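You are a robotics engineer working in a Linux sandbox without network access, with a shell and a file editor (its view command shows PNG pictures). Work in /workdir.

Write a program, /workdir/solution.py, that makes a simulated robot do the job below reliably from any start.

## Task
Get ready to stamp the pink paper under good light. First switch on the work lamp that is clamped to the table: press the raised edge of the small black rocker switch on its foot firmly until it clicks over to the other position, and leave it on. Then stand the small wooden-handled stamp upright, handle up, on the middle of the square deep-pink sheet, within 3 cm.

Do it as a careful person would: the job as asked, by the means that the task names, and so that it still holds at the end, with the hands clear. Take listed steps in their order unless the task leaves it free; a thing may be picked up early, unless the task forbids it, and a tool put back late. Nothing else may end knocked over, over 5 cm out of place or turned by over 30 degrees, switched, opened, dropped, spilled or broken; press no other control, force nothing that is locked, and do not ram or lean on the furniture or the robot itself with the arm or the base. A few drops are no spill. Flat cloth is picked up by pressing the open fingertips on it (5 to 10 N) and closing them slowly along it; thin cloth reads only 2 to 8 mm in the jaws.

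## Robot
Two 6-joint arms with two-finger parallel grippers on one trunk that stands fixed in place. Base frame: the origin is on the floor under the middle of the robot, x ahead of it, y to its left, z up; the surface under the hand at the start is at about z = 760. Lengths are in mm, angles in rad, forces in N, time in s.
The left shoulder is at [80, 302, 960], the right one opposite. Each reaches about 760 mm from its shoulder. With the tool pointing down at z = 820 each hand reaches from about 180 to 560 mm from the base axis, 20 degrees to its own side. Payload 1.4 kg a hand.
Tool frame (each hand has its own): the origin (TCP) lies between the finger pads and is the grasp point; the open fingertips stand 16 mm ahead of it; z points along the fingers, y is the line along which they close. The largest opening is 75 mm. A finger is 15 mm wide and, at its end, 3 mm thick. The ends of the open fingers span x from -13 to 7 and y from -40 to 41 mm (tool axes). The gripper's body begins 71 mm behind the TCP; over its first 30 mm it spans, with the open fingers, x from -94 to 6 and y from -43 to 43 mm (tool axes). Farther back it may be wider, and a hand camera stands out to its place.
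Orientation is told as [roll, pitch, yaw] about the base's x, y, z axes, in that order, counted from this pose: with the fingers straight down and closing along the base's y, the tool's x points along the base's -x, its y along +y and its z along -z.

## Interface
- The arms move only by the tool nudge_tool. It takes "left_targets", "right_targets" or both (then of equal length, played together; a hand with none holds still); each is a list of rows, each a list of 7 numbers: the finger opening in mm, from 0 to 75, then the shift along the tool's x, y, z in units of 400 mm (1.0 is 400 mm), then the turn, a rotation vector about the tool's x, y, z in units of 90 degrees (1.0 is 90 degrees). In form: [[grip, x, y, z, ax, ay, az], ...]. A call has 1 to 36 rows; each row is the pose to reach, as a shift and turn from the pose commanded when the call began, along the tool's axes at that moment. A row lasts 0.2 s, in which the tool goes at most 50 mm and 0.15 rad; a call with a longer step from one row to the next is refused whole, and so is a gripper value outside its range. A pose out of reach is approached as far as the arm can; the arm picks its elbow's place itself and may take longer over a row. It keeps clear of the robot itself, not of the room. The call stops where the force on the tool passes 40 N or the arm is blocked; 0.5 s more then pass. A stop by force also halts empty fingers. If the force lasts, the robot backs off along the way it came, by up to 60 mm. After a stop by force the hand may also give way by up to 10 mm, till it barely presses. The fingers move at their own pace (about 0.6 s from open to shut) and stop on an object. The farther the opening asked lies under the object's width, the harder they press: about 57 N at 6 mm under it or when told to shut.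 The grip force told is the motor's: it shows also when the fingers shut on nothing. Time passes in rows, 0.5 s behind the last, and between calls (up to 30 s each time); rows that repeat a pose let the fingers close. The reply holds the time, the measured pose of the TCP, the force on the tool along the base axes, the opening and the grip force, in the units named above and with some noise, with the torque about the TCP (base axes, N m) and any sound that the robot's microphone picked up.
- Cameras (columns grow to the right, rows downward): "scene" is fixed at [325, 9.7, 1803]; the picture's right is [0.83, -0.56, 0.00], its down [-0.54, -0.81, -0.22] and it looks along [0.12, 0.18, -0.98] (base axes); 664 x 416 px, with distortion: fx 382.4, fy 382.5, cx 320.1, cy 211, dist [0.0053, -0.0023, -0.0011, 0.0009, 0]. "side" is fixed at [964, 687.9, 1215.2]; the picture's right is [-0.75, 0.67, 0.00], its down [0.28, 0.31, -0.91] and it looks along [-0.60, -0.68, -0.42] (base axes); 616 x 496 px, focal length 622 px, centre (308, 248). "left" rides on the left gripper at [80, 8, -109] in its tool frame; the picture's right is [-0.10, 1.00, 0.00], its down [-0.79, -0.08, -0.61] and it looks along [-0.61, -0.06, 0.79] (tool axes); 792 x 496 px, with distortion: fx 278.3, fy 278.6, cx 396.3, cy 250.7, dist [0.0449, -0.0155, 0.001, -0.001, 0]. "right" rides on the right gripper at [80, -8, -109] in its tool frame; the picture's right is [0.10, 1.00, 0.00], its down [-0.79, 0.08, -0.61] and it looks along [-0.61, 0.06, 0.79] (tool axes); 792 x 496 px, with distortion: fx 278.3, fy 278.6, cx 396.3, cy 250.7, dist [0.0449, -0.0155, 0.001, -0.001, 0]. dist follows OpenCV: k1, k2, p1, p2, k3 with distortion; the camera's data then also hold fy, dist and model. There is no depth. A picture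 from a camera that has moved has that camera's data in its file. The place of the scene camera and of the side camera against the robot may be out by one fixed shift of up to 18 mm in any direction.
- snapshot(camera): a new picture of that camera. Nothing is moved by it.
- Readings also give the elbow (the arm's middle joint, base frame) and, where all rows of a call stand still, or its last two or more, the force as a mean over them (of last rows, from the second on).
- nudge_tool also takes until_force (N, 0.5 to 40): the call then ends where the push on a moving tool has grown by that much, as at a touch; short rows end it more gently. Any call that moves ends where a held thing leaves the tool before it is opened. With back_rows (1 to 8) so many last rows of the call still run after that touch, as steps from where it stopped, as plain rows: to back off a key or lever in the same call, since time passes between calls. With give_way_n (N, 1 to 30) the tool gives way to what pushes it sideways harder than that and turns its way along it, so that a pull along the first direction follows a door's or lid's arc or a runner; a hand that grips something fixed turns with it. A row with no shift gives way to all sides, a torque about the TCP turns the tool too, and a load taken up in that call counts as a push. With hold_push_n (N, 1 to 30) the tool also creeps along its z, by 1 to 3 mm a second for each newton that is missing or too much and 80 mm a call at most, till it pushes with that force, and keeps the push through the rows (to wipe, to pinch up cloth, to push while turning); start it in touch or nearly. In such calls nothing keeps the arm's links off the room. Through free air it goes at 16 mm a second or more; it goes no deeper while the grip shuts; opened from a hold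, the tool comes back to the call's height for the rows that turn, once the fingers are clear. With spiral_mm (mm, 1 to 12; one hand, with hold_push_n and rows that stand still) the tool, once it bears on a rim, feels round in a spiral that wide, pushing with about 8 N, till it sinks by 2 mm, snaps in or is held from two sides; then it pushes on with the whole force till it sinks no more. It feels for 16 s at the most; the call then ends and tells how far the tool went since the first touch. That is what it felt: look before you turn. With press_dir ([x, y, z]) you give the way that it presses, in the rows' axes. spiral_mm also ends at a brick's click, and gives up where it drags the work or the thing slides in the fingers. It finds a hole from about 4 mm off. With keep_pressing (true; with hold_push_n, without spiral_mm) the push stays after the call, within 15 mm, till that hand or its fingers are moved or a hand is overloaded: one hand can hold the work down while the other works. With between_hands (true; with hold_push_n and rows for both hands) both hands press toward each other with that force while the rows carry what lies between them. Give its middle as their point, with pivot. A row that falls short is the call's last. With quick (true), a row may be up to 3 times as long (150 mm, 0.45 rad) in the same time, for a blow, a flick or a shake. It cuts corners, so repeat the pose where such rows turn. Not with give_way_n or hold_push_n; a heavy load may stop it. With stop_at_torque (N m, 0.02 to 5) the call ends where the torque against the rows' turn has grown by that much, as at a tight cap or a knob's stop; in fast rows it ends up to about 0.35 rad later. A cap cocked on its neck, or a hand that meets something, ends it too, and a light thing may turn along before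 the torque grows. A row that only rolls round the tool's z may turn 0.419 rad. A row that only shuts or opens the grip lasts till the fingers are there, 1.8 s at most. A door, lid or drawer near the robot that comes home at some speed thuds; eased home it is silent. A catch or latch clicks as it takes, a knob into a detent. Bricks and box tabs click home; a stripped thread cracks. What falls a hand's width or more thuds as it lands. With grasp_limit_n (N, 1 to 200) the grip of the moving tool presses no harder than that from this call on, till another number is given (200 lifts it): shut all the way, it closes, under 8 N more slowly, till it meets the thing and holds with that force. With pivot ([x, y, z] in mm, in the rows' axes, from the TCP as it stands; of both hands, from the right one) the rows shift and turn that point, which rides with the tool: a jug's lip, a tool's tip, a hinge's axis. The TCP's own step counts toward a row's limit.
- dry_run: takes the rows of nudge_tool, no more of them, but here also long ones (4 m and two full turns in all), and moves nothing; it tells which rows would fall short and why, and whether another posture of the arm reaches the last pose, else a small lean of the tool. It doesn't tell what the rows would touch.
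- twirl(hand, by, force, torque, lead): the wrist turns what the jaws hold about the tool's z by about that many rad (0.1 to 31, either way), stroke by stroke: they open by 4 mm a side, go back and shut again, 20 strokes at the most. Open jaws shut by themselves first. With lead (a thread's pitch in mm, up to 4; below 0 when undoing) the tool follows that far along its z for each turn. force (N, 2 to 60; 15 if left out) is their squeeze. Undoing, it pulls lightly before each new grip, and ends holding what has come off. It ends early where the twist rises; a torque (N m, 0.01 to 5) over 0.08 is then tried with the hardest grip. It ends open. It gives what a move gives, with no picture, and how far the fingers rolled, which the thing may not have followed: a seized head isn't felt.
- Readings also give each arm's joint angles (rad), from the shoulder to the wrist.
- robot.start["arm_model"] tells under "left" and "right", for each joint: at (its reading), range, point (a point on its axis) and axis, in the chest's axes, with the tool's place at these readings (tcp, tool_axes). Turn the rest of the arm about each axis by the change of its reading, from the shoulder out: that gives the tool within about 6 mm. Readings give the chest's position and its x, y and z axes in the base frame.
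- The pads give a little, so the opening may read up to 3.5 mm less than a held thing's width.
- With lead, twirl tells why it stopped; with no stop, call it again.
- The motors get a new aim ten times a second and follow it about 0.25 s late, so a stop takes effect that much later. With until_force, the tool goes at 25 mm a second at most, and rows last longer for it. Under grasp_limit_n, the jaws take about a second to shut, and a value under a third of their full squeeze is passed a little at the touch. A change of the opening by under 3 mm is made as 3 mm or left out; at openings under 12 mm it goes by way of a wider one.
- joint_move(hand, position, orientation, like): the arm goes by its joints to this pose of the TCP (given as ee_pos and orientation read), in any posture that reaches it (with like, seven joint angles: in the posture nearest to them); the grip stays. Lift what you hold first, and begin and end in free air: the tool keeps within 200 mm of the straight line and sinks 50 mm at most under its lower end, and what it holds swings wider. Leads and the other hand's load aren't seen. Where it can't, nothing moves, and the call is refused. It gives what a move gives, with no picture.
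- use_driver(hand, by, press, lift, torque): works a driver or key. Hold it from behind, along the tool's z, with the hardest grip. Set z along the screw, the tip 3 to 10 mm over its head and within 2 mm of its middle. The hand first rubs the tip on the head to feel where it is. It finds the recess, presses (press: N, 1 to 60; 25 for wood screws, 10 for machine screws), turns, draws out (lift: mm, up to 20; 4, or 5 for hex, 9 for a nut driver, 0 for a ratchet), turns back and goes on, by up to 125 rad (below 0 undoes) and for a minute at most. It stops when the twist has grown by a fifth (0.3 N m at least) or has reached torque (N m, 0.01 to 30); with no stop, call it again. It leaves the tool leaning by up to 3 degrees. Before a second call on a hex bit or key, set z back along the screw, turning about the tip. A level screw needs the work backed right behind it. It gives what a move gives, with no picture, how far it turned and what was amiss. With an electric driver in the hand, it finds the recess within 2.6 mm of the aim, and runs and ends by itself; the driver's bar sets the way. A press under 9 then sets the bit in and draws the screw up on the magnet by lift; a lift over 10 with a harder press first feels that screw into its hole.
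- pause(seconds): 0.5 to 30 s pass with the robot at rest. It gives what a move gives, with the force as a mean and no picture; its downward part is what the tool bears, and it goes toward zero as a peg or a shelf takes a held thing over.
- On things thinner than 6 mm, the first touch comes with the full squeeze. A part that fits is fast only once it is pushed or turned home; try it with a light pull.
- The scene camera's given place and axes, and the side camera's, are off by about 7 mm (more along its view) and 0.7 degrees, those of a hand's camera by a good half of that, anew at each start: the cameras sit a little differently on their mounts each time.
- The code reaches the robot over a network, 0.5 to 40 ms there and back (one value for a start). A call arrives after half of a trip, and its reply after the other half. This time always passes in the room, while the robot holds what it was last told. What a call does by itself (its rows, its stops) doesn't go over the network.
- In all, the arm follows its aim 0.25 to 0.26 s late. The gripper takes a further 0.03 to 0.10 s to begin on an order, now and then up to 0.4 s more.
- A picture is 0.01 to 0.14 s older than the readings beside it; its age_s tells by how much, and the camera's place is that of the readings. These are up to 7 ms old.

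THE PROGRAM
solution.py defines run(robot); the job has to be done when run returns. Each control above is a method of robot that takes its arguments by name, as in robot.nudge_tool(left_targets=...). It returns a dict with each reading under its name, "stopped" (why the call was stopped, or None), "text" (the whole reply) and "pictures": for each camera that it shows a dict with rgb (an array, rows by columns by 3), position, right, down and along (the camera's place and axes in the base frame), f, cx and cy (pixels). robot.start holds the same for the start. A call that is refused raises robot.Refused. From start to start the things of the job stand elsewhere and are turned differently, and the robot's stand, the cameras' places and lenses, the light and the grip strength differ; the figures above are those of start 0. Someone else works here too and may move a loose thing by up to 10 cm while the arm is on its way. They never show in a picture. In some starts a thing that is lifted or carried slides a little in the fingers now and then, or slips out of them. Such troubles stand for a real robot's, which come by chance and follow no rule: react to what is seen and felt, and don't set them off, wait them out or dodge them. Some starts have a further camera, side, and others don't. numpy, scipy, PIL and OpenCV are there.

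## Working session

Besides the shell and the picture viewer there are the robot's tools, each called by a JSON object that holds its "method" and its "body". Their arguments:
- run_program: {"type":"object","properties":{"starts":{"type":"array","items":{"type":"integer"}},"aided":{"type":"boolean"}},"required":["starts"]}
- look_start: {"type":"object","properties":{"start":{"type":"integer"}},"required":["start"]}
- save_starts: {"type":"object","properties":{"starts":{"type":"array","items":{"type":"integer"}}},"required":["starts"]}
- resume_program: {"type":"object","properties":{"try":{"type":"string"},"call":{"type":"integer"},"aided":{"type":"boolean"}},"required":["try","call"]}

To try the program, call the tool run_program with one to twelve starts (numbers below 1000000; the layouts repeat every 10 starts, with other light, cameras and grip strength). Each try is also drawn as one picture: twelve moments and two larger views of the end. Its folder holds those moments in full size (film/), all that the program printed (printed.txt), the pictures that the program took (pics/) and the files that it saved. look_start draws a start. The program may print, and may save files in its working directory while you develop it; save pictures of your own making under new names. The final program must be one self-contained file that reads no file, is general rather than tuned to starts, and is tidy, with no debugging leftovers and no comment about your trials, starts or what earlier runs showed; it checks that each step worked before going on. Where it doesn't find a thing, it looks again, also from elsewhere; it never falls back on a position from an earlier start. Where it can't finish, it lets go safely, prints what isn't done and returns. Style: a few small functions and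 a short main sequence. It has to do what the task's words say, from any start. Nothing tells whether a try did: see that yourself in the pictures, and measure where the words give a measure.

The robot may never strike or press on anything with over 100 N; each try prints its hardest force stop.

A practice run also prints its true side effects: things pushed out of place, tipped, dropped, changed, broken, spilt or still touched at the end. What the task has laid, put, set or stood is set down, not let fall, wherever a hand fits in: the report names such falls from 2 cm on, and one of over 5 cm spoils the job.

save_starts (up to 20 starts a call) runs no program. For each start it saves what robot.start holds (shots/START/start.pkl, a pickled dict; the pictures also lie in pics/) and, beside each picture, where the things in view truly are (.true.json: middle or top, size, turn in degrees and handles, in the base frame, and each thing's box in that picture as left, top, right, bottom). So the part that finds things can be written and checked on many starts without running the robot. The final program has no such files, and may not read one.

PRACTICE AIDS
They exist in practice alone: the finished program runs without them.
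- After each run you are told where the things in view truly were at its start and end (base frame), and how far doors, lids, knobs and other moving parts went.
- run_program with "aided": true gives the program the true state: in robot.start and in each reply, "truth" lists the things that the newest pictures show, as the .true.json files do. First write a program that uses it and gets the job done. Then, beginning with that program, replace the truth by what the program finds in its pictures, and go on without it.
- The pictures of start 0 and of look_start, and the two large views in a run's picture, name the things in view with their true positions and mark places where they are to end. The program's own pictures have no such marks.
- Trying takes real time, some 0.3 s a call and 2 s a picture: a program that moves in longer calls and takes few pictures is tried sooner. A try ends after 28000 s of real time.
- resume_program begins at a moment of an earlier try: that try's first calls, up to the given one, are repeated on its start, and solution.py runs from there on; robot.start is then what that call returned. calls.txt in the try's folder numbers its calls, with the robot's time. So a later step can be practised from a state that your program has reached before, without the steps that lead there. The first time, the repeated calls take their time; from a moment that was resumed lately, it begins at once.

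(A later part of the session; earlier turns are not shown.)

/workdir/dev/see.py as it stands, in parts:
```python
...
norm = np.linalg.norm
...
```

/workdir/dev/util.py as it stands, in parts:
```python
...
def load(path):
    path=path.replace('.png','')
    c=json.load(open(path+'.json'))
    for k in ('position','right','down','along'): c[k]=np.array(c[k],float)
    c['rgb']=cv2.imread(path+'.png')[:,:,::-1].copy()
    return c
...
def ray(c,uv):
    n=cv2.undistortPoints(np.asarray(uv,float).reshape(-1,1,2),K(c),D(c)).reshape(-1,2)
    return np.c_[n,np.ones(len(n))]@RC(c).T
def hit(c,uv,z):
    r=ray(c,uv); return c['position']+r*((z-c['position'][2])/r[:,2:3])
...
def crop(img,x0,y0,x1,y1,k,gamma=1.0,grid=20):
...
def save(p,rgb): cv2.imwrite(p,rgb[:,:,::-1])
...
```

```bash
cd /workdir; cat dev/move.py; cat dev/dbg.py
```

```text
DOWN = np.diag([-1.0, 1.0, -1.0])
SIDES = {"left": 1, "right": -1}
OPEN = 75
LIFT = 21


class Failed(Exception):
    pass


def aim(yaw, tilt, roll=0):
    """Tool axes: fingers down, leant forward by tilt and to the left by roll, turned by yaw (degrees)."""
    return turn("xyz", np.stack(np.broadcast_arrays(roll, np.negative(tilt), yaw), -1)) @ DOWN


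def body(base, pos, rot, grip):
    """Balls that cover an arm at these tool poses, their radii, and how far its joints are from their limits."""
    x, z = rot[..., 0], rot[..., 2]
    wrist = pos - 44 * x - 166 * z
    out = unit((wrist - base) * FLAT)
    across = np.cross(UP, out)
    link = unit(z - dot(z, across) * across)
    ahead = np.cross(link, across)
    shoulder, knuckle = base + 20 * out, wrist - 74 * link
    span = norm(knuckle - shoulder, axis=1, keepdims=True)
    way = (knuckle - shoulder) / span
    along = np.minimum((span ** 2 + 264 ** 2 - 252 ** 2) / (2 * span), 264)
    elbow = shoulder + along * way + np.sqrt(264 ** 2 - along ** 2) * np.cross(way, across)
    bend = np.arctan2(dot(np.cross(knuckle - elbow, link), across), dot(knuckle - elbow, link))
    roll = np.arccos(np.clip(dot(-x, ahead), -1, 1))
    angles = np.hstack([1.54 - abs(bend - 0.24), 2 - roll, 0.9 - abs(dot(z, across))])
    spare = np.hstack([516 - span, span - 95, 200 * angles]).min(1)
    w, sign = grip / 2, np.sign(base[1])
    half = np.array([(0, w + 2, 10, 7), (-10, w + 2, -15, 14), (-8, w + 10, -50, 16), (-90, w + 2, -58, 10),
                     (-8, 33, -80, 14), (-80, 33, -80, 14)])
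    hand = np.vstack([half, half * [1, -1, 1, 1], [(-44, 0, -depth, 31) for depth in (110, 140, 170, 200)],
                      [(40, 4 * sign, -118, 8), (87, 8 * sign, -118, 15)]])
    links = [wrist + 45 * ahead, wrist + 65 * ahead, *np.linspace(knuckle, elbow, 7), *np.linspace(elbow, shoulder, 7)[1:4]]
    balls = np.hstack([pos[..., None, :] + hand[:, :3] @ rot.transpose(0, 2, 1), np.stack(links, 1)])
    return balls, np.append(hand[:, 3], [40] * len(links)), spare


def line(start, end, count):
    """Evenly spaced tool poses after start, up to end."""
    share = np.arange(1, count + 1)[:, None] / count
    spin = Rotation.from_matrix(end[1] @ start[1].T).as_rotvec()
    return start[0] + share * (end[0] - start[0]), Rotation.from_rotvec(share * spin).as_matrix() @ start[1]


class Arm:
    """One arm with its camera. The room, which both share, holds what stands in their way as rods."""

    def __init__(self, robot, side, room):
        self.robot, self.side, self.room = robot, side, room
        self.base = np.array([60, 300 * SIDES[side], 960])
        self.reply, self.heard = robot.start, ""
        self.grip, self.mount, self.taken_at = OPEN, None, None

    def read(self, name):
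        return np.array(self.reply[f"{self.side}_{name}"], float)

    @property
    def pos(self):
        return self.read("ee_pos")

    @property
    def rot(self):
        return Rotation.from_euler("xyz", self.read("orientation")).as_matrix() @ DOWN

    def view(self):
        reply = self.robot.snapshot(camera=self.side)
        TRUTH[:] = reply.get('truth', [])  #DBG
        keep(reply, self)  #DBG
        return View(reply["pictures"][self.side], 0 if self.mount is None else self.rot @ self.mount, fixed=False)

    def nudge(self, rows, **options):
        self.reply = self.robot.nudge_tool(**{f"{self.side}_targets": [[self.grip, *row] for row in rows]}, **options)
        self.heard += self.reply.get("heard") or ""
        log('  ', self.side[0], options.get('hold_push_n', ''), self.pos, ang(self.rot @ DOWN).round(), 'F', self.read('wrist_force'), 'w', self.read('width'), self.reply['stopped'] or '', extra(self.reply))  #DBG
        balls, radii, _ = body(self.base, self.pos, self.rot[None], self.grip)
        self.room[self.side] = [(b, b, r + 25) for b, r in zip(balls[0], radii)]
        if self.reply["stopped"]:
            raise Failed(f"the {self.side} arm was {self.reply['stopped']}")

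    def move(self, pos, rot):
        """One straight move, slow with a load."""
        shift = self.rot.T @ (pos - self.pos)
        spin = Rotation.from_matrix(self.rot.T @ rot).as_rotvec()
        count = max(norm(shift) / 30, norm(spin) / 0.1) * (2 if self.taken_at else 1)
        shares = [*np.linspace(0, 1, int(min(count, 33)) + 2)[1:], 1, 1]
        log('  to', pos)  #DBG
        self.nudge(np.outer(shares, np.append(shift / 400, spin / (np.pi / 2))).tolist())

    def push(self, force, seconds, slant):
        """Creep down till the tool pushes with this force, slanting inward as a leaning hand would skid outward."""
        out = unit((self.pos - self.base) * FLAT)
        way = self.rot.T @ unit(-UP - slant * dot(self.rot[:, 2], out) * out)
        self.nudge([[0] * 6] * (5 * seconds), hold_push_n=force, press_dir=way.tolist())

    def margins(self, pos, rot, grip):
        """For each pose, the distances to spare from the room and from the joint limits."""
        balls, radii, spare = body(self.base, pos, rot, grip)
        trunk = norm(np.maximum(abs(balls - [55, 0, 845]) - [120, 420, 32], 0), axis=-1)
        gaps = [balls[..., 2] - TABLE - 8, trunk - 8]
        for owner, rods in self.room.items():
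            for a, b, radius in rods if owner != self.side else []:
                share = np.clip(dot(balls - a, b - a) / (dot(b - a, b - a) + 1e-6), 0, 1)
                gaps.append(norm(balls - a - share * (b - a), axis=-1) - radius)
        return (np.min(gaps, 0) - radii).min(1), spare

    def ease(self, pos, rot, grip, *offsets):
        """How well each pose suits the arm, there and at some offsets; below 0 it is blocked or out of reach."""
        clear, spare = np.min([self.margins(pos + offset, rot, grip) for offset in (0, *offsets)], 0)
        return np.where(np.minimum(clear, spare) < 0, np.minimum(clear, spare), 2 * np.minimum(clear, 15) + np.minimum(spare, 35))

    def travel(self, pos, rot):
        """Go to a pose, by way of another one if the straight line is not clear."""
        start, end = (self.pos, self.rot), (pos, rot)
        here, there = np.min(self.margins(*map(np.array, zip(start, end)), self.grip), 0)
        (middle, _), (halfway, _) = line(start, end, 2)
        offsets = sorted(box((0, -100, 100, -200), (0, -120, 120), (0,) if self.taken_at else (0, 60)), key=norm)
        routes = [[end]] + [[(middle + offset, axes), end] for offset in offsets for axes in (halfway, self.rot, rot)]
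        for route in routes if there > -10 else []:
            legs = [line(a, b, 20) for a, b in zip([start, *route], route)]
            if np.min([self.margins(*leg, self.grip) for leg in legs]) >= min(10, here, there) - 3:
                log(' travel', self.side, 'legs', len(route), 'here/there', here, there) if len(route) > 1 or min(here, there) < 5 else 0  #DBG
                for leg in route:
                    self.move(*leg)
                return
        log(' no way', self.side, pos, here, there)  #DBG
        raise Failed(f"the {self.side} arm has no clear way")

    def swing(self, heading, radius, height, tilt):
        """Go to the clearest of a few poses about the shoulder; heading is in degrees outward."""
        yaws = SIDES[self.side] * (heading + np.array([0, 15, -15, 30, -30]))
        pos = self.base * FLAT + height * UP + radius * turn("z", yaws[:, None])[..., 0]
        best = self.ease(pos, aim(yaws, tilt), self.grip).argmax()
        if norm(pos[best] - self.pos) > 15:
            self.travel(pos[best], aim(yaws[best], tilt))

    def park(self):
        self.swing(25, 250, 910, 0)

    def calibrate(self):
        """Find how the camera sits on the hand from the open fingers, held up against the wall."""
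        for heading in (-25, 0, -50):
            if self.mount is None:
                self.grip = OPEN
                self.swing(heading, 330, 950, 62)
                fingers = fit(self.view(), FINGERS, Seen(self.pos, self.rot, 0), [6, 6, 6, 0.005, 0.005, 0.005], 8)
                log('fingers', self.side, self.rot.T @ (self.pos - fingers.pos), fingers.score)  #DBG
                if fingers.score > FINGERS.enough:
                    self.mount = self.rot.T @ (self.pos - fingers.pos)

    def press(self):
        """Press down ever harder till a click is heard, then ease off."""
        with suppress(Failed):
            for force in (4, 6, 8, 11, 14, 18, 24):
                if "click" not in self.heard:
                    self.push(force, 2, 1.4)
            self.push(1, 5, 1.4)

    def touch_down(self):
        """Lower the load till the table bears it, and take the push off again."""
        self.move(self.pos * FLAT + (self.taken_at + 15) * UP, self.rot)
        for _ in range(3):
            self.push(2, 2, 0.4)
            if self.pos[2] < self.taken_at + 6:
                break
        log('touched', self.pos[2] - self.taken_at)  #DBG
        self.move(self.pos + 6 * UP, self.rot)

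    def rise(self, height):
        """Go straight up to a height; the soft joints give up a push only move by move."""
        for _ in range(6):
            if self.pos[2] < height - 8:
                self.move(self.pos * FLAT + height * UP, self.rot)

    def set_grip(self, grip):
        self.grip = grip
        self.nudge([[0] * 6] * 3)
TRUTH = []  #DBG
def log(*a):  #DBG
    with np.printoptions(precision=1, suppress=True, linewidth=200), open('log.txt', 'a') as f:  #DBG
        print(*[round(float(x), 2) if isinstance(x, (float, np.floating)) or getattr(x, 'ndim', 1) == 0 else x for x in a], file=f)  #DBG
def extra(r):  #DBG
    return ' '.join(f'{k}={v}' for k, v in r.items() if not k.startswith(('left', 'right', 'chest', 'stopped')) and k not in ('text', 'truth', 'pictures', 'stopped', 'arm_model'))  #DBG
def ang(rot):  #DBG
    return Rotation.from_matrix(rot).as_euler('xyz', degrees=True)  #DBG
def keep(reply, arm):  #DBG
    import json  #DBG
    with open('views.jsonl', 'a') as f:  #DBG
        print(json.dumps(dict(side=arm.side, place=list(map(float, reply['pictures'][arm.side]['position'])), pos=arm.pos.tolist(), rot=arm.rot.tolist(), mount=None if arm.mount is None else arm.mount.tolist(), loaded=bool(arm.taken_at), truth=reply.get('truth'))), file=f)  #DBG
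```

```bash
cd /workdir; cat dev/job.py
```

```text
def note(room, shape, thing):
    room[shape.name] = [(thing.pos + upright(thing.rot) @ a, thing.pos + upright(thing.rot) @ b, radius)
                        for a, b, radius in shape.rods]


def survey(robot, arms):
    """Pictures from above with the arms drawn back, then from each hand at a few places."""
    for arm in arms:
        arm.park()
    yield View(robot.snapshot(camera="scene")["pictures"]["scene"])
    for heading, arm in itertools.product((-40, -5, -70), arms):
        arm.swing(heading, 260, 980, 0)
        view = arm.view()
        arm.park()
        yield view


def find(views, room, *shapes):
    """Each of the things, from the first picture that shows it well."""
    found = {}
    for view in views:
        for shape in shapes:
            if shape.name not in found and (thing := search(view, shape)).score > shape.enough:
                found[shape.name] = thing
                note(room, shape, thing)
                log('found', shape.name, view.fixed, thing.pos, thing.score)  #DBG
        if len(found) == len(shapes):
            return [found[shape.name] for shape in shapes]
    raise Failed("not in sight: " + ", ".join(shape.name for shape in shapes if shape.name not in found))


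def close_in(arm, shape, thing, point, rot, offsets):
    """Bring the hand by stages to offsets from a point of a thing, steering by its camera; returns the point."""
    for offset in offsets:
        arm.travel(thing.pos + thing.rot @ point + offset, rot)
        seen = search(arm.view(), shape, thing)
        log('see', shape.name, seen.pos, None if seen.pos is None else ang(seen.rot), seen.score)  #DBG
        if seen.score < 0.8 * shape.enough or norm(seen.pos - thing.pos) > 10 + 0.6 * norm(offset):
            raise Failed(f"the {shape.name} is not where it was seen")
        thing = seen
        if shape is LAMP:
            note(arm.room, shape, thing)
        log('   miss', thing.pos + thing.rot @ point + offset - arm.pos)  #DBG
    return thing


def plan_press(arms, lamp):
    """The arm and its axes for the switch: the fingertip lies across the raised edge, with its outer end lower."""
    yaw, tilt, roll = box(range(-90, -29, 5), range(-30, -11, 3), range(0, 46, 3)).T
    rot = upright(lamp.rot) @ aim(yaw, tilt, roll)
    pos = lamp.pos + upright(lamp.rot) @ RAISED_EDGE - rot @ FINGERTIP
    ease = np.array([arm.ease(pos, rot, 0, 30 * UP) for arm in arms])
    merit = np.where(ease > 0, ease + 200 + 2 * (tilt - roll), ease)
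    which, k = np.unravel_index(merit.argmax(), merit.shape)
    log('plan press', arms[which].side, yaw[k], tilt[k], roll[k], ease[which, k], arms[which].margins(pos[k], rot[[k]], 0))  #DBG
    return arms[which], rot[k]


def touch_rocker(arm, lamp, edge, rot):
    """Rest the fingertip lightly on the raised edge, and again if the camera shows that it has landed elsewhere."""
    spot = lamp.pos + lamp.rot @ edge - rot @ FINGERTIP
    for tries_left in (2, 1, 0):
        for height in (15, 12, 9):
            arm.move(spot + height * UP, rot)
        arm.push(1, 2, 0.3)
        lamp = fit(arm.view(), LAMP, lamp, [10, 10, 10, 0.03, 0.03, 0.03], 6)
        miss = ((arm.pos + arm.rot @ FINGERTIP - lamp.pos) @ lamp.rot - edge) * FLAT
        log('TOUCH', arm.pos - spot, 'tip', (arm.pos + arm.rot @ FINGERTIP - lamp.pos) @ lamp.rot, lamp.score, [t['now'] for t in TRUTH if t['name'] == 'lamp switch'])  #DBG
        if abs(miss).max() < 4 or "click" in arm.heard or not tries_left:
            return
        spot = arm.pos * FLAT + spot * UP - lamp.rot @ np.clip(miss, -8, 8)
        arm.rise(spot[2] + 25)


def is_on(arm, lamp):
    """Whether the switch has clicked, or is seen to lean the other way."""
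    view = arm.view()
    lamp = fit(view, LAMP, lamp, [10, 10, 10, 0.02, 0.02, 0.02], 6)
    rocker = fit(view, ROCKER, Seen(lamp.pos + lamp.rot @ ROCKER_MIDDLE, lamp.rot, 0), [3, 3, 3, 0.5, 0.02, 0.02], 3)
    log('SWITCH', arm.heard, 'angle', np.degrees(rocker.rot[:, 1] @ lamp.rot[:, 2]), rocker.score, [t['now'] for t in TRUTH if t['name'] == 'lamp switch'])  #DBG
    return "click" in arm.heard or (rocker.score > 0.6 and rocker.rot[:, 1] @ lamp.rot[:, 2] > 0.1)


def switch_on(robot, arms):
    lamp, = find(survey(robot, arms), arms[0].room, LAMP)
    arm, rot = plan_press(arms, lamp)
    arm.calibrate()
    arm.grip = 0
    stages = np.array([(-40, -25, 65), (-14, -8, 42), (0, 0, 24)]) @ upright(lamp.rot).T
    for aside in (0, -3, 3):
        edge = RAISED_EDGE + [0, aside, 0]
        lamp = close_in(arm, LAMP, lamp, edge, rot, stages - rot @ FINGERTIP)
        touch_rocker(arm, lamp, edge, rot)
        arm.press()
        spot = lamp.pos + lamp.rot @ edge - rot @ FINGERTIP
        arm.rise(spot[2] + 30)
        arm.move(spot + stages[0], rot)
        if is_on(arm, lamp):
            return
    raise Failed("the switch has not gone over")


def plan_carry(arms, stamp, sheet):
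    """The arm, its axes at the stamp, its turn on the way, and a stop halfway if no one grip reaches the sheet."""
    tilt, twist = np.meshgrid(np.arange(0, 61, 3), np.arange(-60, 61, 10), indexing="ij")

    def by_tilt(arm, place, short):
        out = unit((place - arm.base) * FLAT)
        yaw = bearing(out) + twist
        rot = aim(yaw.ravel(), tilt.ravel())
        pos = place * FLAT + TABLE * UP + KNOB - rot @ PADS - short * out
        ease = arm.ease(pos, rot, OPEN, hover(rot)).reshape(tilt.shape)
        merit = np.where(ease > 0, ease - 0.2 * abs(twist) - 0.2 * tilt, -np.inf)
        return merit.max(1), yaw[0, merit.argmax(1)]

    for share, short in ((1, 0), (1, 25), (0.5, 0), (0.25, 0)):
        goal = stamp.pos + share * (sheet.pos - stamp.pos)
        options = []
        for arm in arms:
            (taking, take), (putting, put) = by_tilt(arm, stamp.pos, 0), by_tilt(arm, goal, short)
            options += zip(np.minimum(taking, putting), itertools.repeat(arm), tilt[:, 0], take, put)
        merit, arm, lean, take, put = max(options, key=lambda option: option[0])
        if merit > -np.inf:
            log('plan carry', arm.side, share, short, merit, lean, take, put)  #DBG
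            return arm, aim(take, lean), turn("z", put - take), None if share == 1 else goal
    raise Failed("the stamp is out of reach")


def hover(rot):
    """The offset, up and back, from which the hand comes to the stamp and to which it leaves it."""
    return 60 * UP - 60 * rot[..., 2] * FLAT


def check_hold(arm):
    if not 8 < arm.read("width") < 30:
        raise Failed("the stamp is not in the fingers")


def pick_up(arm, stamp, rot):
    """Take the stamp by its knob and lift it clear of the table."""
    arm.calibrate()
    arm.grip = OPEN
    stamp = close_in(arm, STAMP, stamp, KNOB, rot, [hover(rot) - rot @ PADS])
    rot = stamp.rot @ upright(stamp.rot).T @ rot
    stamp = close_in(arm, STAMP, stamp, KNOB, rot, np.outer((0.55, 0.3, 0.12), hover(rot)) - rot @ PADS)
    arm.move(stamp.pos + stamp.rot @ KNOB - rot @ PADS, rot)
    arm.set_grip(0)
    arm.taken_at = arm.pos[2]
    check_hold(arm)
    arm.view()  #DBG
    arm.rise(arm.taken_at + LIFT)
    check_hold(arm)


def carry(arm, place, rot, short=0):
    """Bring the stamp over a place or short of it, as far as the arm reaches."""
    pos = (place - rot @ PADS) * FLAT + (arm.taken_at + LIFT) * UP
    points = pos - np.arange(short, 300, 2)[:, None] * unit((pos - arm.base) * FLAT)
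    spare = body(arm.base, points, np.tile(rot, (len(points), 1, 1)), 0)[2]
    arm.travel(points[(spare > 2).argmax()], rot)
    check_hold(arm)


def hanging(arm, view, sheet):
    """The offset from the finger pads to the spot on the sheet that the stamp's base hangs over."""
    pads = arm.pos + arm.rot @ PADS
    guess = best(Seen(pads - KNOB, rot, likeness(view, STAMP, pads - KNOB, rot)) for rot in turn("z", np.c_[STAMP.yaws]))
    stamp = fit(view, STAMP, guess, [10, 10, 10, 0.2, 0.2, 1], 10)
    normal = sheet.rot[:, 2]
    base = stamp.pos if stamp.score > STAMP.enough else pads
    log('   held', arm.rot.T @ (stamp.pos + stamp.rot @ KNOB - arm.pos), ang(stamp.rot), stamp.score, [(t['centre'], t['tilt']) for t in TRUTH if t['name'] == 'star stamp'])  #DBG
    return base - normal * ((base - sheet.pos) @ normal) - pads


def carry_to_sheet(arm, sheet, rot):
    """Bring the stamp over the middle of the sheet, steering by the hand's camera."""
    for _ in range(4):
        carry(arm, sheet.pos, rot, 75)
        expected, sheet = sheet, search(arm.view(), SHEET, sheet)
        log('see sheet', sheet.pos, ang(sheet.rot), sheet.score, [t['centre'] for t in TRUTH if t['name'] == 'star stamp'])  #DBG
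        if sheet.score < 0.8 * SHEET.enough:
            raise Failed("the hand's camera does not show the pink sheet")
        if norm((sheet.pos - expected.pos) * FLAT) < 35:
            carry(arm, sheet.pos, rot, 20)
            view = arm.view()
            closer = fit(view, SHEET, sheet, [10, 10, 4, 0.02, 0.02, 0.05], 12)
            log('closer', closer.pos - sheet.pos, closer.score, hanging(arm, view, closer))  #DBG
            if closer.score > 0.8 * SHEET.enough:
                carry(arm, closer.pos - hanging(arm, view, closer), rot)
                return closer
    raise Failed("the pink sheet does not stay in one place")


def let_go(arm):
    """Set down what is held, open the fingers and draw them back."""
    if arm.taken_at:
        if arm.read("width") > 8:
            arm.touch_down()
            arm.view()  #DBG
            arm.set_grip(OPEN)
        arm.taken_at = None
    if arm.pos[2] < TABLE + 100:
        if arm.grip < OPEN:
            arm.rise(TABLE + 100)
        else:
            arm.move(arm.pos + hover(arm.rot), arm.rot)


def stand_stamp(robot, arms):
    room = arms[0].room
    stamp, sheet = find(survey(robot, arms), room, STAMP, SHEET)
    del room[STAMP.name]
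    arm, rot, spin, stop = plan_carry(arms, stamp, sheet)
    pick_up(arm, stamp, rot)
    if stop is not None:
        carry(arm, stop, spin @ arm.rot)
        raise Failed("the stamp needs another grip")
    sheet = carry_to_sheet(arm, sheet, spin @ arm.rot)
    let_go(arm)
    arm.move(arm.pos + 0.7 * hover(arm.rot), arm.rot)
    view = arm.view()
    stamp, sheet = search(view, STAMP, sheet), search(view, SHEET, sheet)
    sight, normal = stamp.pos - view.place, sheet.rot[:, 2]
    off = view.place + sight * ((sheet.pos - view.place) @ normal) / (sight @ normal) - sheet.pos
    log('RESULT', off, stamp.pos - sheet.pos, stamp.score, sheet.score, 'true', np.subtract(*[[t['centre'] for t in TRUTH if t['name'] == n][0] for n in ('star stamp', 'pink sheet')]) if len({t['name'] for t in TRUTH} & {'star stamp', 'pink sheet'}) == 2 else '')  #DBG
    if stamp.score < STAMP.enough or sheet.score < 0.8 * SHEET.enough or norm(off) > 25:
        raise Failed("the stamp is not seen standing on the middle of the sheet")
    note(room, STAMP, stamp)
    arm.park()


def persist(step, robot, arms, tries):
    """Try a step till it has worked, letting go after each failure; tells whether it has."""
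    for _ in range(tries):
        try:
            step(robot, arms)
            return True
        except (Failed, robot.Refused) as trouble:
            print(f"{step.__name__}: {trouble}")
            log('TROUBLE', trouble)  #DBG
        for arm in arms:
            with suppress(Failed, robot.Refused):
                let_go(arm)
    return False


def run(robot):
    room = {}
    arms = [Arm(robot, side, room) for side in SIDES]
    with suppress(Failed):
        find((View(robot.start["pictures"][name], 0, name == "scene") for name in ("scene", *SIDES)), room, LAMP, STAMP)
    if not persist(switch_on, robot, arms, 3):
        print("Not done: the lamp is not switched on, and the stamp is not moved.")
    elif not persist(stand_stamp, robot, arms, 8):
        print("Not done: the stamp does not stand on the middle of the pink sheet.")
    for arm in arms:
        with suppress(Failed, robot.Refused):
            arm.park()
```

View /workdir/runs/019_start29/film.png

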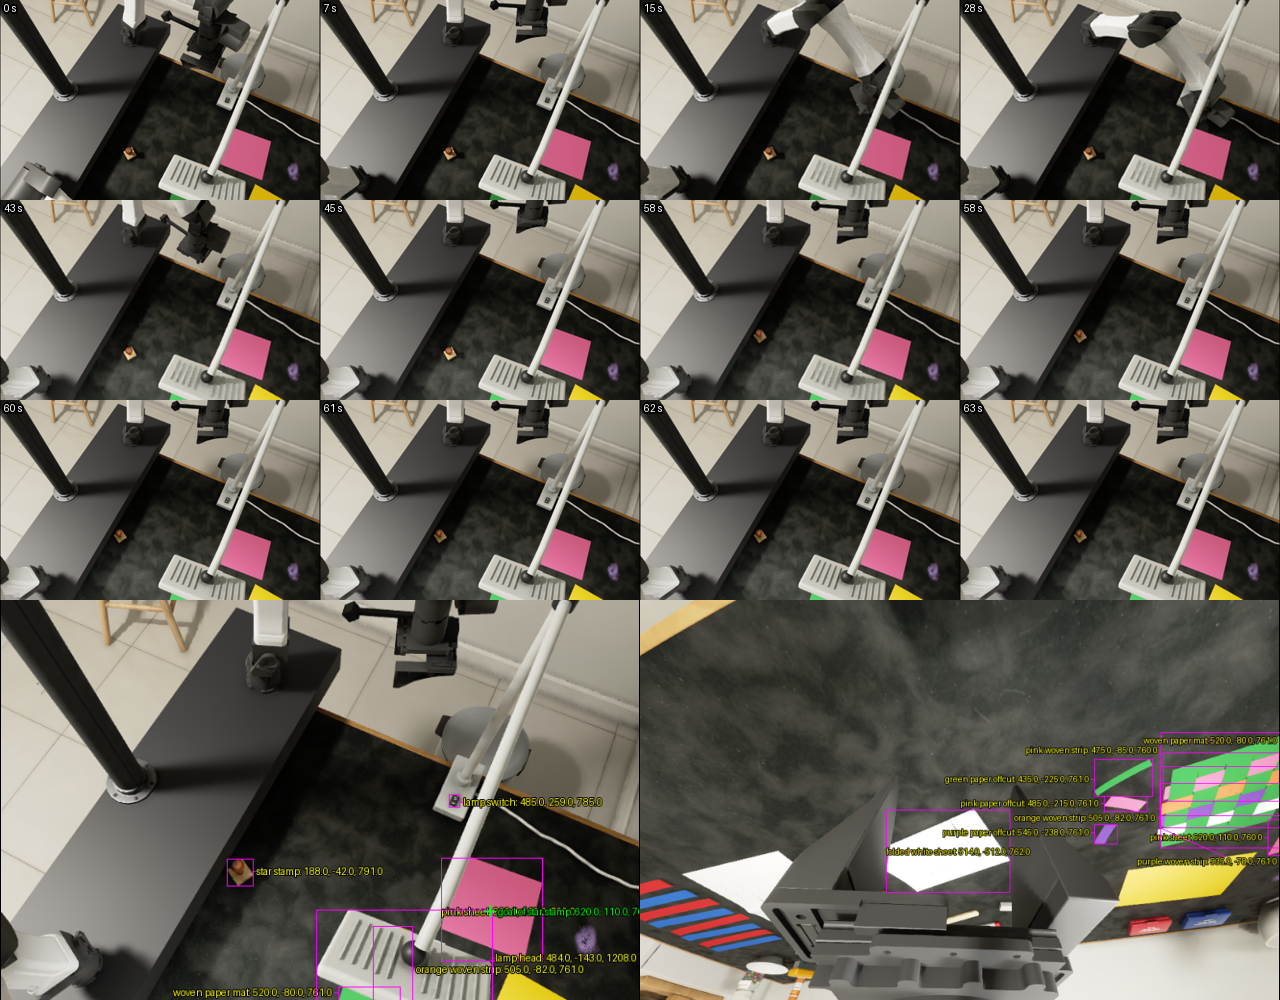

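```bash
cd /workdir; ls runs/019_start29 runs/019_start29/pics runs/019_start29/film; cat runs/019_start29/calls.txt | head -80; cat dev/tplan.py; grep -v '^   [lr] \|^  to' runs/019_start29/log.txt | cut -c1-200 | head -60
```

```text
runs/019_start29:
calls.txt
film
film.png
log.txt
pics
printed.txt
solution.py
views.jsonl

runs/019_start29/film:
00_0s.png
01_7s.png
02_15s.png
03_28s.png
04_43s.png
05_45s.png
06_58s.png
07_58s.png
08_60s.png
09_61s.png
10_62s.png
11_63s.png

runs/019_start29/pics:
000_left.json
000_left.png
000_right.json
000_right.png
000_scene.json
000_scene.png
000_side.json
000_side.png
005_scene.json
005_scene.png
007_left.json
007_left.png
010_left.json
010_left.png
012_left.json
012_left.png
014_left.json
014_left.png
020_left.json
020_left.png
029_left.json
029_left.png
033_scene.json
033_scene.png
036_left.json
036_left.png
039_scene.json
039_scene.png
040_scene.json
040_scene.png
041_scene.json
041_scene.png
042_scene.json
042_scene.png
043_scene.json
043_scene.png
044_scene.json
044_scene.png
045_scene.json
045_scene.png
1 2.7 s nudge_tool
2 4.7 s nudge_tool
3 6.8 s nudge_tool
4 6.8 s snapshot
5 11.4 s nudge_tool
6 11.5 s snapshot
7 15.3 s nudge_tool
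8 15.3 s snapshot
9 17.2 s nudge_tool
10 17.2 s snapshot
11 19.1 s nudge_tool
12 19.1 s snapshot
13 21.0 s nudge_tool
14 22.1 s nudge_tool
15 23.2 s nudge_tool
16 25.7 s nudge_tool
17 25.7 s snapshot
18 28.3 s nudge_tool
19 30.8 s nudge_tool
20 36.4 s nudge_tool
21 37.7 s nudge_tool
22 38.8 s nudge_tool
23 40.1 s nudge_tool
24 40.1 s snapshot
25 42.6 s nudge_tool
26 44.7 s nudge_tool
27 44.7 s snapshot
28 51.4 s nudge_tool
29 51.4 s snapshot
30 58.0 s nudge_tool
31 58.0 s snapshot
32 58.9 s snapshot
33 59.8 s snapshot
34 60.5 s snapshot
35 61.4 s snapshot
36 62.2 s snapshot
37 63.1 s snapshot
import sys; sys.path.insert(0,'..')
from solution import *
import solution
L={0:((635,360),(389,64)),1:((485,210),(394,-110)),2:((485,210),(297,53)),3:((585,110),(567,-122)),4:((585,10),(333,-191)),5:((485,210),(319,107)),6:((585,10),(316,-154)),7:((535,160),(367,-22)),8:((485,260),(392,97)),9:((485,260),(251,-82))}
class R: start={}
if __name__=='__main__':
  for k,(sw,st) in L.items():
    room={}; arms=[Arm(R,s,room) for s in SIDES]
    lamp=Seen(np.array([*sw,760.]),np.eye(3),1); note(room,LAMP,lamp)
    print(k,end=' '); plan_press(arms,lamp)
    plan_carry(arms,Seen(np.array([*st,760.]),np.eye(3),1),Seen(lamp.pos+[135,-150,0],np.eye(3),1))
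found lamp True [477.8 276.8 768.1] 0.76
found stamp True [239.8 -61.4 759.8] 0.73
 travel left legs 2 here/there 11.27 84.96
found lamp True [477.7 276.9 767.9] 0.75
plan press left -40.0 -12.0 9.0 65.0 (array([18.9]), array([46.2]))
fingers left [ 7.4  2.6 -2. ] 0.49
see lamp [477.8 271.3 766.2] [3.1 0.9 2.7] 0.87
   miss [ 2.8 -6.6 -1.8]
see lamp [479.5 268.2 767.5] [2.6 1.5 2.6] 0.85
   miss [ 2.3 -3.2  0.7]
see lamp [480.9 267.  767.7] [2.4 2.  2.6] 0.8
   miss [ 2.9 -0.3  0.9]
TOUCH [-0.4  0.4 -3. ] tip [-0.2 -7.2 28.7] 0.76 [-11.4]
SWITCH click angle 12.13 0.8 [12.0]
 travel left legs 2 here/there 45.0 97.87
found stamp True [240.  -61.3 760.6] 0.7
found pink sheet True [611.6 125.8 766.5] 0.9
plan carry left 1 0 41.55 45.0 -123.52 -17.53
see stamp [178.  -32.6 762.9] [  2.5   2.8 -25.3] 0.84
TROUBLE the stamp is not where it was seen
found stamp True [178.2 -20.7 758.9] 0.79
found pink sheet True [611.6 125.8 766.5] 0.9
TROUBLE the stamp is out of reach
found stamp True [178.3 -20.9 758.8] 0.75
found pink sheet True [611.6 125.7 766.6] 0.9
TROUBLE the stamp is out of reach
found stamp True [178.6 -21.2 759.3] 0.74
found pink sheet True [611.6 125.8 766.5] 0.9
TROUBLE the stamp is out of reach
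found stamp True [178.3 -20.9 758.8] 0.75
found pink sheet True [611.7 125.8 766.5] 0.9
TROUBLE the stamp is out of reach
found stamp True [178.4 -21.  759. ] 0.74
found pink sheet True [611.6 125.7 766.5] 0.9
TROUBLE the stamp is out of reach
found stamp True [178.4 -21.1 759. ] 0.74
found pink sheet True [611.6 125.7 766.6] 0.9
TROUBLE the stamp is out of reach
found stamp True [178.3 -20.9 759. ] 0.78
found pink sheet True [611.6 125.7 766.5] 0.9
TROUBLE the stamp is out of reach
```

```bash
cd /workdir; cat dev/util.py | head -60; cat dev/crop.py; cat runs/019_start29/pics/000_side.json; cat runs/019_start29/pics/000_scene.json; python3 - <<'E'
from PIL import Image
import numpy as np
a=Image.open('runs/019_start29/pics/000_side.png').convert('RGB'); b=Image.open('runs/019_start29/pics/036_left.png').convert('RGB')
g=lambda im:Image.fromarray((255*(np.asarray(im)/255.)**0.55).astype('uint8'))
o=Image.new('RGB',(1232+0,992+0)); o.paste(g(a).resize((1232,992),Image.LANCZOS),(0,0)); o.save('/tmp/a.png')
g(b).resize((1584,992),Image.LANCZOS).save('/tmp/b.png')
E
```

```text
import cv2, numpy as np, json, glob, pickle
def load(path):
    path=path.replace('.png','')
    c=json.load(open(path+'.json'))
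    for k in ('position','right','down','along'): c[k]=np.array(c[k],float)
    c['rgb']=cv2.imread(path+'.png')[:,:,::-1].copy()
    return c
def K(c): return np.array([[c['f'],0,c['cx']],[0,c.get('fy',c['f']),c['cy']],[0,0,1.]])
def D(c): return np.array(c.get('dist') if c.get('dist') is not None else [0]*5,float)
def RC(c): return np.array([c['right'],c['down'],c['along']]).T
def proj(c,P):
    P=np.asarray(P,float).reshape(-1,3)
    q=(P-c['position'])@RC(c)
    return cv2.projectPoints(q,np.zeros(3),np.zeros(3),K(c),D(c))[0].reshape(-1,2)
def ray(c,uv):
    n=cv2.undistortPoints(np.asarray(uv,float).reshape(-1,1,2),K(c),D(c)).reshape(-1,2)
    return np.c_[n,np.ones(len(n))]@RC(c).T
def hit(c,uv,z):
    r=ray(c,uv); return c['position']+r*((z-c['position'][2])/r[:,2:3])
def tri(pairs):
    A=np.zeros((3,3));b=np.zeros(3)
    for c,uv in pairs:
        r=ray(c,uv)[0]; r/=np.linalg.norm(r); M=np.eye(3)-np.outer(r,r); A+=M;b+=M@c['position']
    return np.linalg.solve(A,b)
def truth(s):
    T={}
    for f in glob.glob(f'/workdir/shots/{s}/pics/*.true.json'):
        for t in json.load(open(f))['things']: T[t['name']]=t
    return T
def crop(img,x0,y0,x1,y1,k,gamma=1.0,grid=20):
    im=img[y0:y1,x0:x1]
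    im=(255*(im/255.)**gamma).astype(np.uint8)
    im=cv2.resize(im,None,fx=k,fy=k,interpolation=cv2.INTER_CUBIC)
    if grid:
        for x in range((x0//grid+1)*grid,x1,grid):
            X=int((x-x0+.5)*k); cv2.line(im,(X,0),(X,8),(0,255,255),1); cv2.putText(im,str(x),(X-10,20),0,.35,(0,255,255),1)
        for y in range((y0//grid+1)*grid,y1,grid):
            Y=int((y-y0+.5)*k); cv2.line(im,(0,Y),(8,Y),(0,255,255),1); cv2.putText(im,str(y),(10,Y+4),0,.35,(0,255,255),1)
    return im
def save(p,rgb): cv2.imwrite(p,rgb[:,:,::-1])
def sheet(ims,cols):
    h=max(i.shape[0] for i in ims);w=max(i.shape[1] for i in ims)
    ims=[cv2.copyMakeBorder(i,0,h-i.shape[0],0,w-i.shape[1],0) for i in ims]
    while len(ims)%cols: ims.append(np.zeros_like(ims[0]))
    return np.vstack([np.hstack(ims[i:i+cols]) for i in range(0,len(ims),cols)])
import sys, cv2, numpy as np
# usage: crop.py out x0 y0 x1 y1 scale cols files...
out=sys.argv[1]; x0,y0,x1,y1=map(int,sys.argv[2:6]); s=float(sys.argv[6]); cols=int(sys.argv[7])
ims=[]
for f in sys.argv[8:]:
    im=cv2.imread(f)[y0:y1,x0:x1]
    im=cv2.resize(im,None,fx=s,fy=s,interpolation=cv2.INTER_CUBIC)
    cv2.putText(im,f.split('/')[-1],(4,14),0,0.5,(0,0,255),1)
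    ims.append(im)
while len(ims)%cols: ims.append(np.zeros_like(ims[0]))
cv2.imwrite(out,np.vstack([np.hstack(ims[i:i+cols]) for i in range(0,len(ims),cols)]))
{"position": [277.2, 742.1, 1280.9], "right": [-0.9758, -0.2188, 0.0], "down": [-0.1016, 0.4532, -0.8856], "along": [0.1937, -0.8641, -0.4644], "f": 681.4, "cx": 308.0, "cy": 248.0, "age_s": 0.06}{"position": [423.2, -235.0, 1736.4], "right": [0.8974, 0.4412, 0.0], "down": [0.4016, -0.8169, -0.414], "along": [-0.1827, 0.3715, -0.9103], "f": 571.3, "cx": 320.1, "cy": 211.0, "fy": 571.6, "dist": [0.0053, -0.0023, -0.0011, 0.0009, 0], "model": "radial", "age_s": 0.069}
```

View /tmp/a.png

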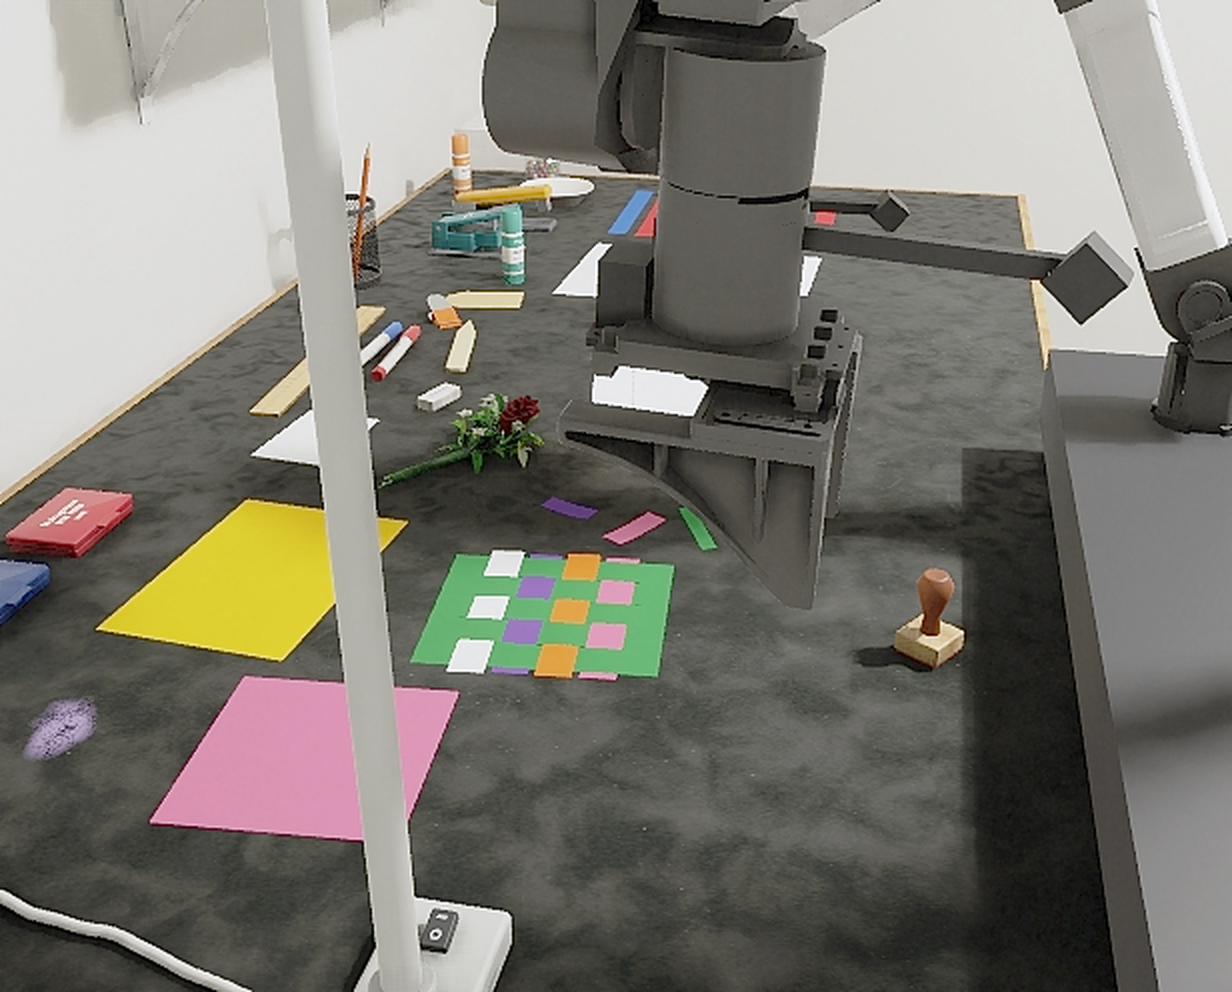

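View /tmp/b.png

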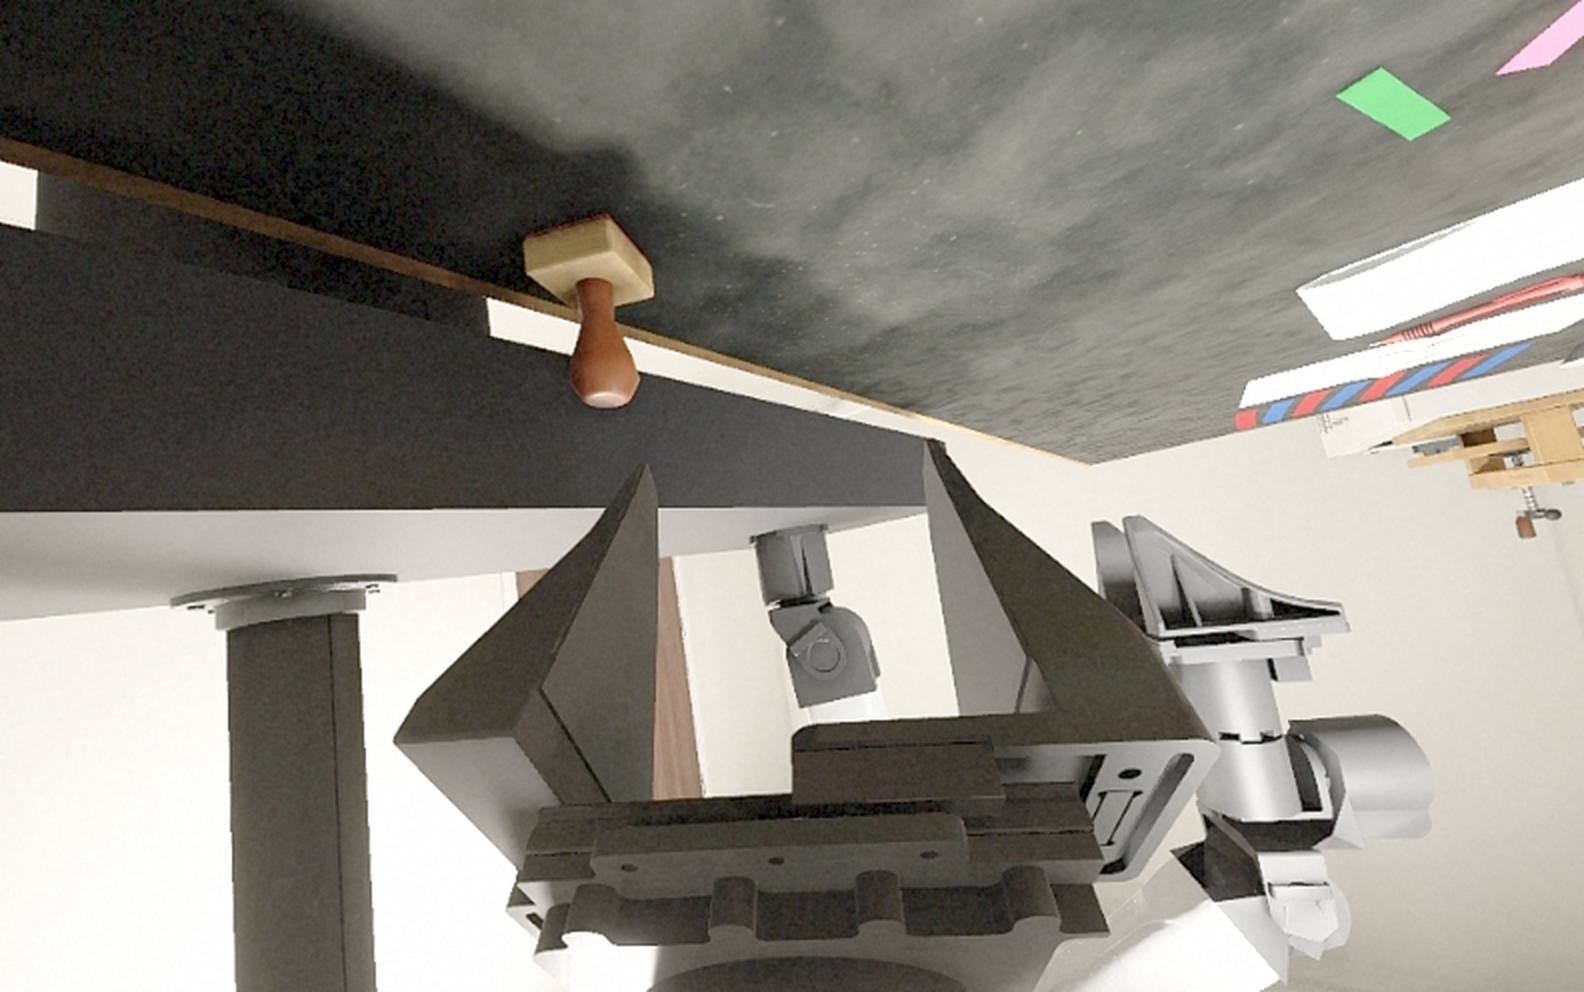

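```bash
cd /workdir/dev; python3 - <<'E'
from util import *
c=load('../runs/019_start29/pics/039_scene')
save('/tmp/a.png',crop(c['rgb'],60,0,420,416,2.4,0.5))
E
```

```text
(no output)
```

View /tmp/a.png

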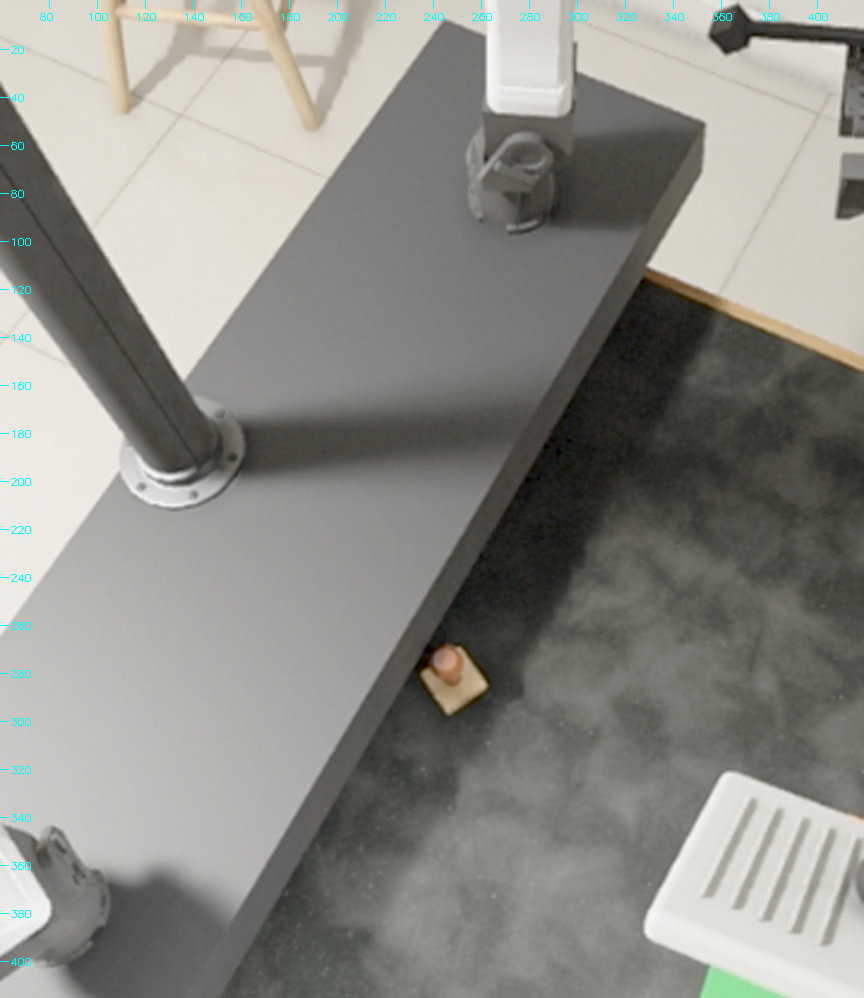

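```bash
cd /workdir/dev; python3 - <<'E'
from util import *
np.set_printoptions(precision=1,suppress=True)
c=load('../runs/019_start29/pics/039_scene'); s=load('../runs/019_start29/pics/000_side')
px=lambda X,Y:(60+X/2.4-.5,Y/2.4-.5)
# offsets from stamp
top=np.array([188,-42,822.]); h=hit(c,[px(443,660)],822)[0]; print('scene off',top-h); c['position']+=top-h
top=np.array([251,-82,822.]); r=ray(s,[(936/2-.5,573/2-.5)])[0]; r/=np.linalg.norm(r); d=top-s['position']; off=d-r*(d@r); print('side off',off); s['position']+=off
def planeline(cam,uvs):
    out=[]
    for r in ray(cam,uvs): out.append(r[[0,2]]/np.linalg.norm(r[[0,2]]))
    return cam['position'][[0,2]],out
def inter(a,b):
    for ra in a[1]:
        for rb in b[1]:
            t=np.linalg.solve(np.c_[ra,-rb],b[0]-a[0]); print('  ',a[0]+t[0]*ra)
print('top'); inter(planeline(c,[px(705,124),px(415,600),px(190,990)]),planeline(s,[(525,176),(578,495)]))
print('bottom'); inter(planeline(c,[px(701,172),px(440,630),px(222,990)]),planeline(s,[(522,188),(556,495)]))
print(hit(c,[px(705,124),px(443,20)],880), hit(c,[px(510,205),px(182,450)],880))
E
python3 - <<'E'
import pickle,numpy as np
s=pickle.load(open('/workdir/shots/9/start.pkl','rb'))
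import pprint; pprint.pprint(s['arm_model'],width=200)
E
```

```text
scene off [ 11.  -19.2   0. ]
side off [10.8 -7.7 12.4]
top
   [124.7 723.7]
   [ 46.9 468.9]
   [ 204.1 1000.6]
   [177.6 915.8]
   [171.6 887.1]
   [127.6 744.9]
bottom
   [-12.  176.4]
   [142.  714.8]
   [ -94.2 -129.4]
   [118.1 620.1]
   [ 55.9 429.2]
   [165.5 807.8]
[[172.5 419.4 880. ]
 [-64.5 421.9 880. ]] [[ 71.7 283.6 880. ]
 [-35.5  -2.  880. ]]
{'left': {'at': [0.07522, -0.02461, 0.0, 1.71217, 1.47079, 1.57673, 0.0747],
          'axis': [[0.0, 0.0, -1.0], [0.0751, 0.9972, 0.0], [0.0, 0.0, 0.0], [0.0751, 0.9972, 0.0], [0.0751, 0.9972, 0.0], [0.997, -0.0751, -0.0166], [0.0161, -0.0072, 0.9998]],
          'point': [[60.0, 300.0, -40.9], [79.9, 298.5, 0.0], [79.9, 298.5, 0.0], [73.4, 299.0, 263.9], [323.1, 280.2, 295.0], [361.2, 277.3, 220.4], [321.3, 280.5, 185.7]],
          'range': [[-2.58309, 3.01942], [-1.53589, 2.05949], [0.0, 0.0], [0.03491, 3.05433], [-1.53589, 1.53589], [0.03491, 3.10669], [-2.05949, 2.05949]],
          'slides': [False, False, False, False, False, False, False],
          'tcp': [275.2, 281.5, 55.4],
          'tool_axes': [[-0.9999, 0.0005, 0.0161], [0.0006, 1.0, 0.0072], [-0.0161, 0.0072, -0.9998]]},
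 'right': {'at': [-0.00454, 0.46722, 0.0, 1.62944, 1.04615, 1.57638, -0.00401],
           'axis': [[0.0, 0.0, 1.0], [0.0046, 1.0, 0.0], [0.0, 0.0, 0.0], [0.0046, 1.0, 0.0], [0.0046, 1.0, 0.0], [-1.0, 0.0046, 0.0013], [-0.0013, -0.0055, -1.0]],
           'point': [[60.0, -300.0, -40.9], [80.0, -300.1, 0.0], [80.0, -300.1, 0.0], [198.9, -300.6, 235.7], [440.9, -301.7, 164.6], [480.3, -301.9, 90.5], [440.8, -301.9, 55.3]],
           'range': [[-2.58309, 3.01942], [-1.53589, 2.05949], [0.0, 0.0], [0.03491, 3.05433], [-1.53589, 1.53589], [0.03491, 3.10669], [-2.05949, 2.05949]],
           'slides': [False, False, False, False, False, False, False],
           'tcp': [396.6, -302.6, -75.6],
           'tool_axes': [[-1.0, 0.0006, 0.0013], [0.0006, 1.0, -0.0055], [-0.0013, -0.0055, -1.0]]}}
```

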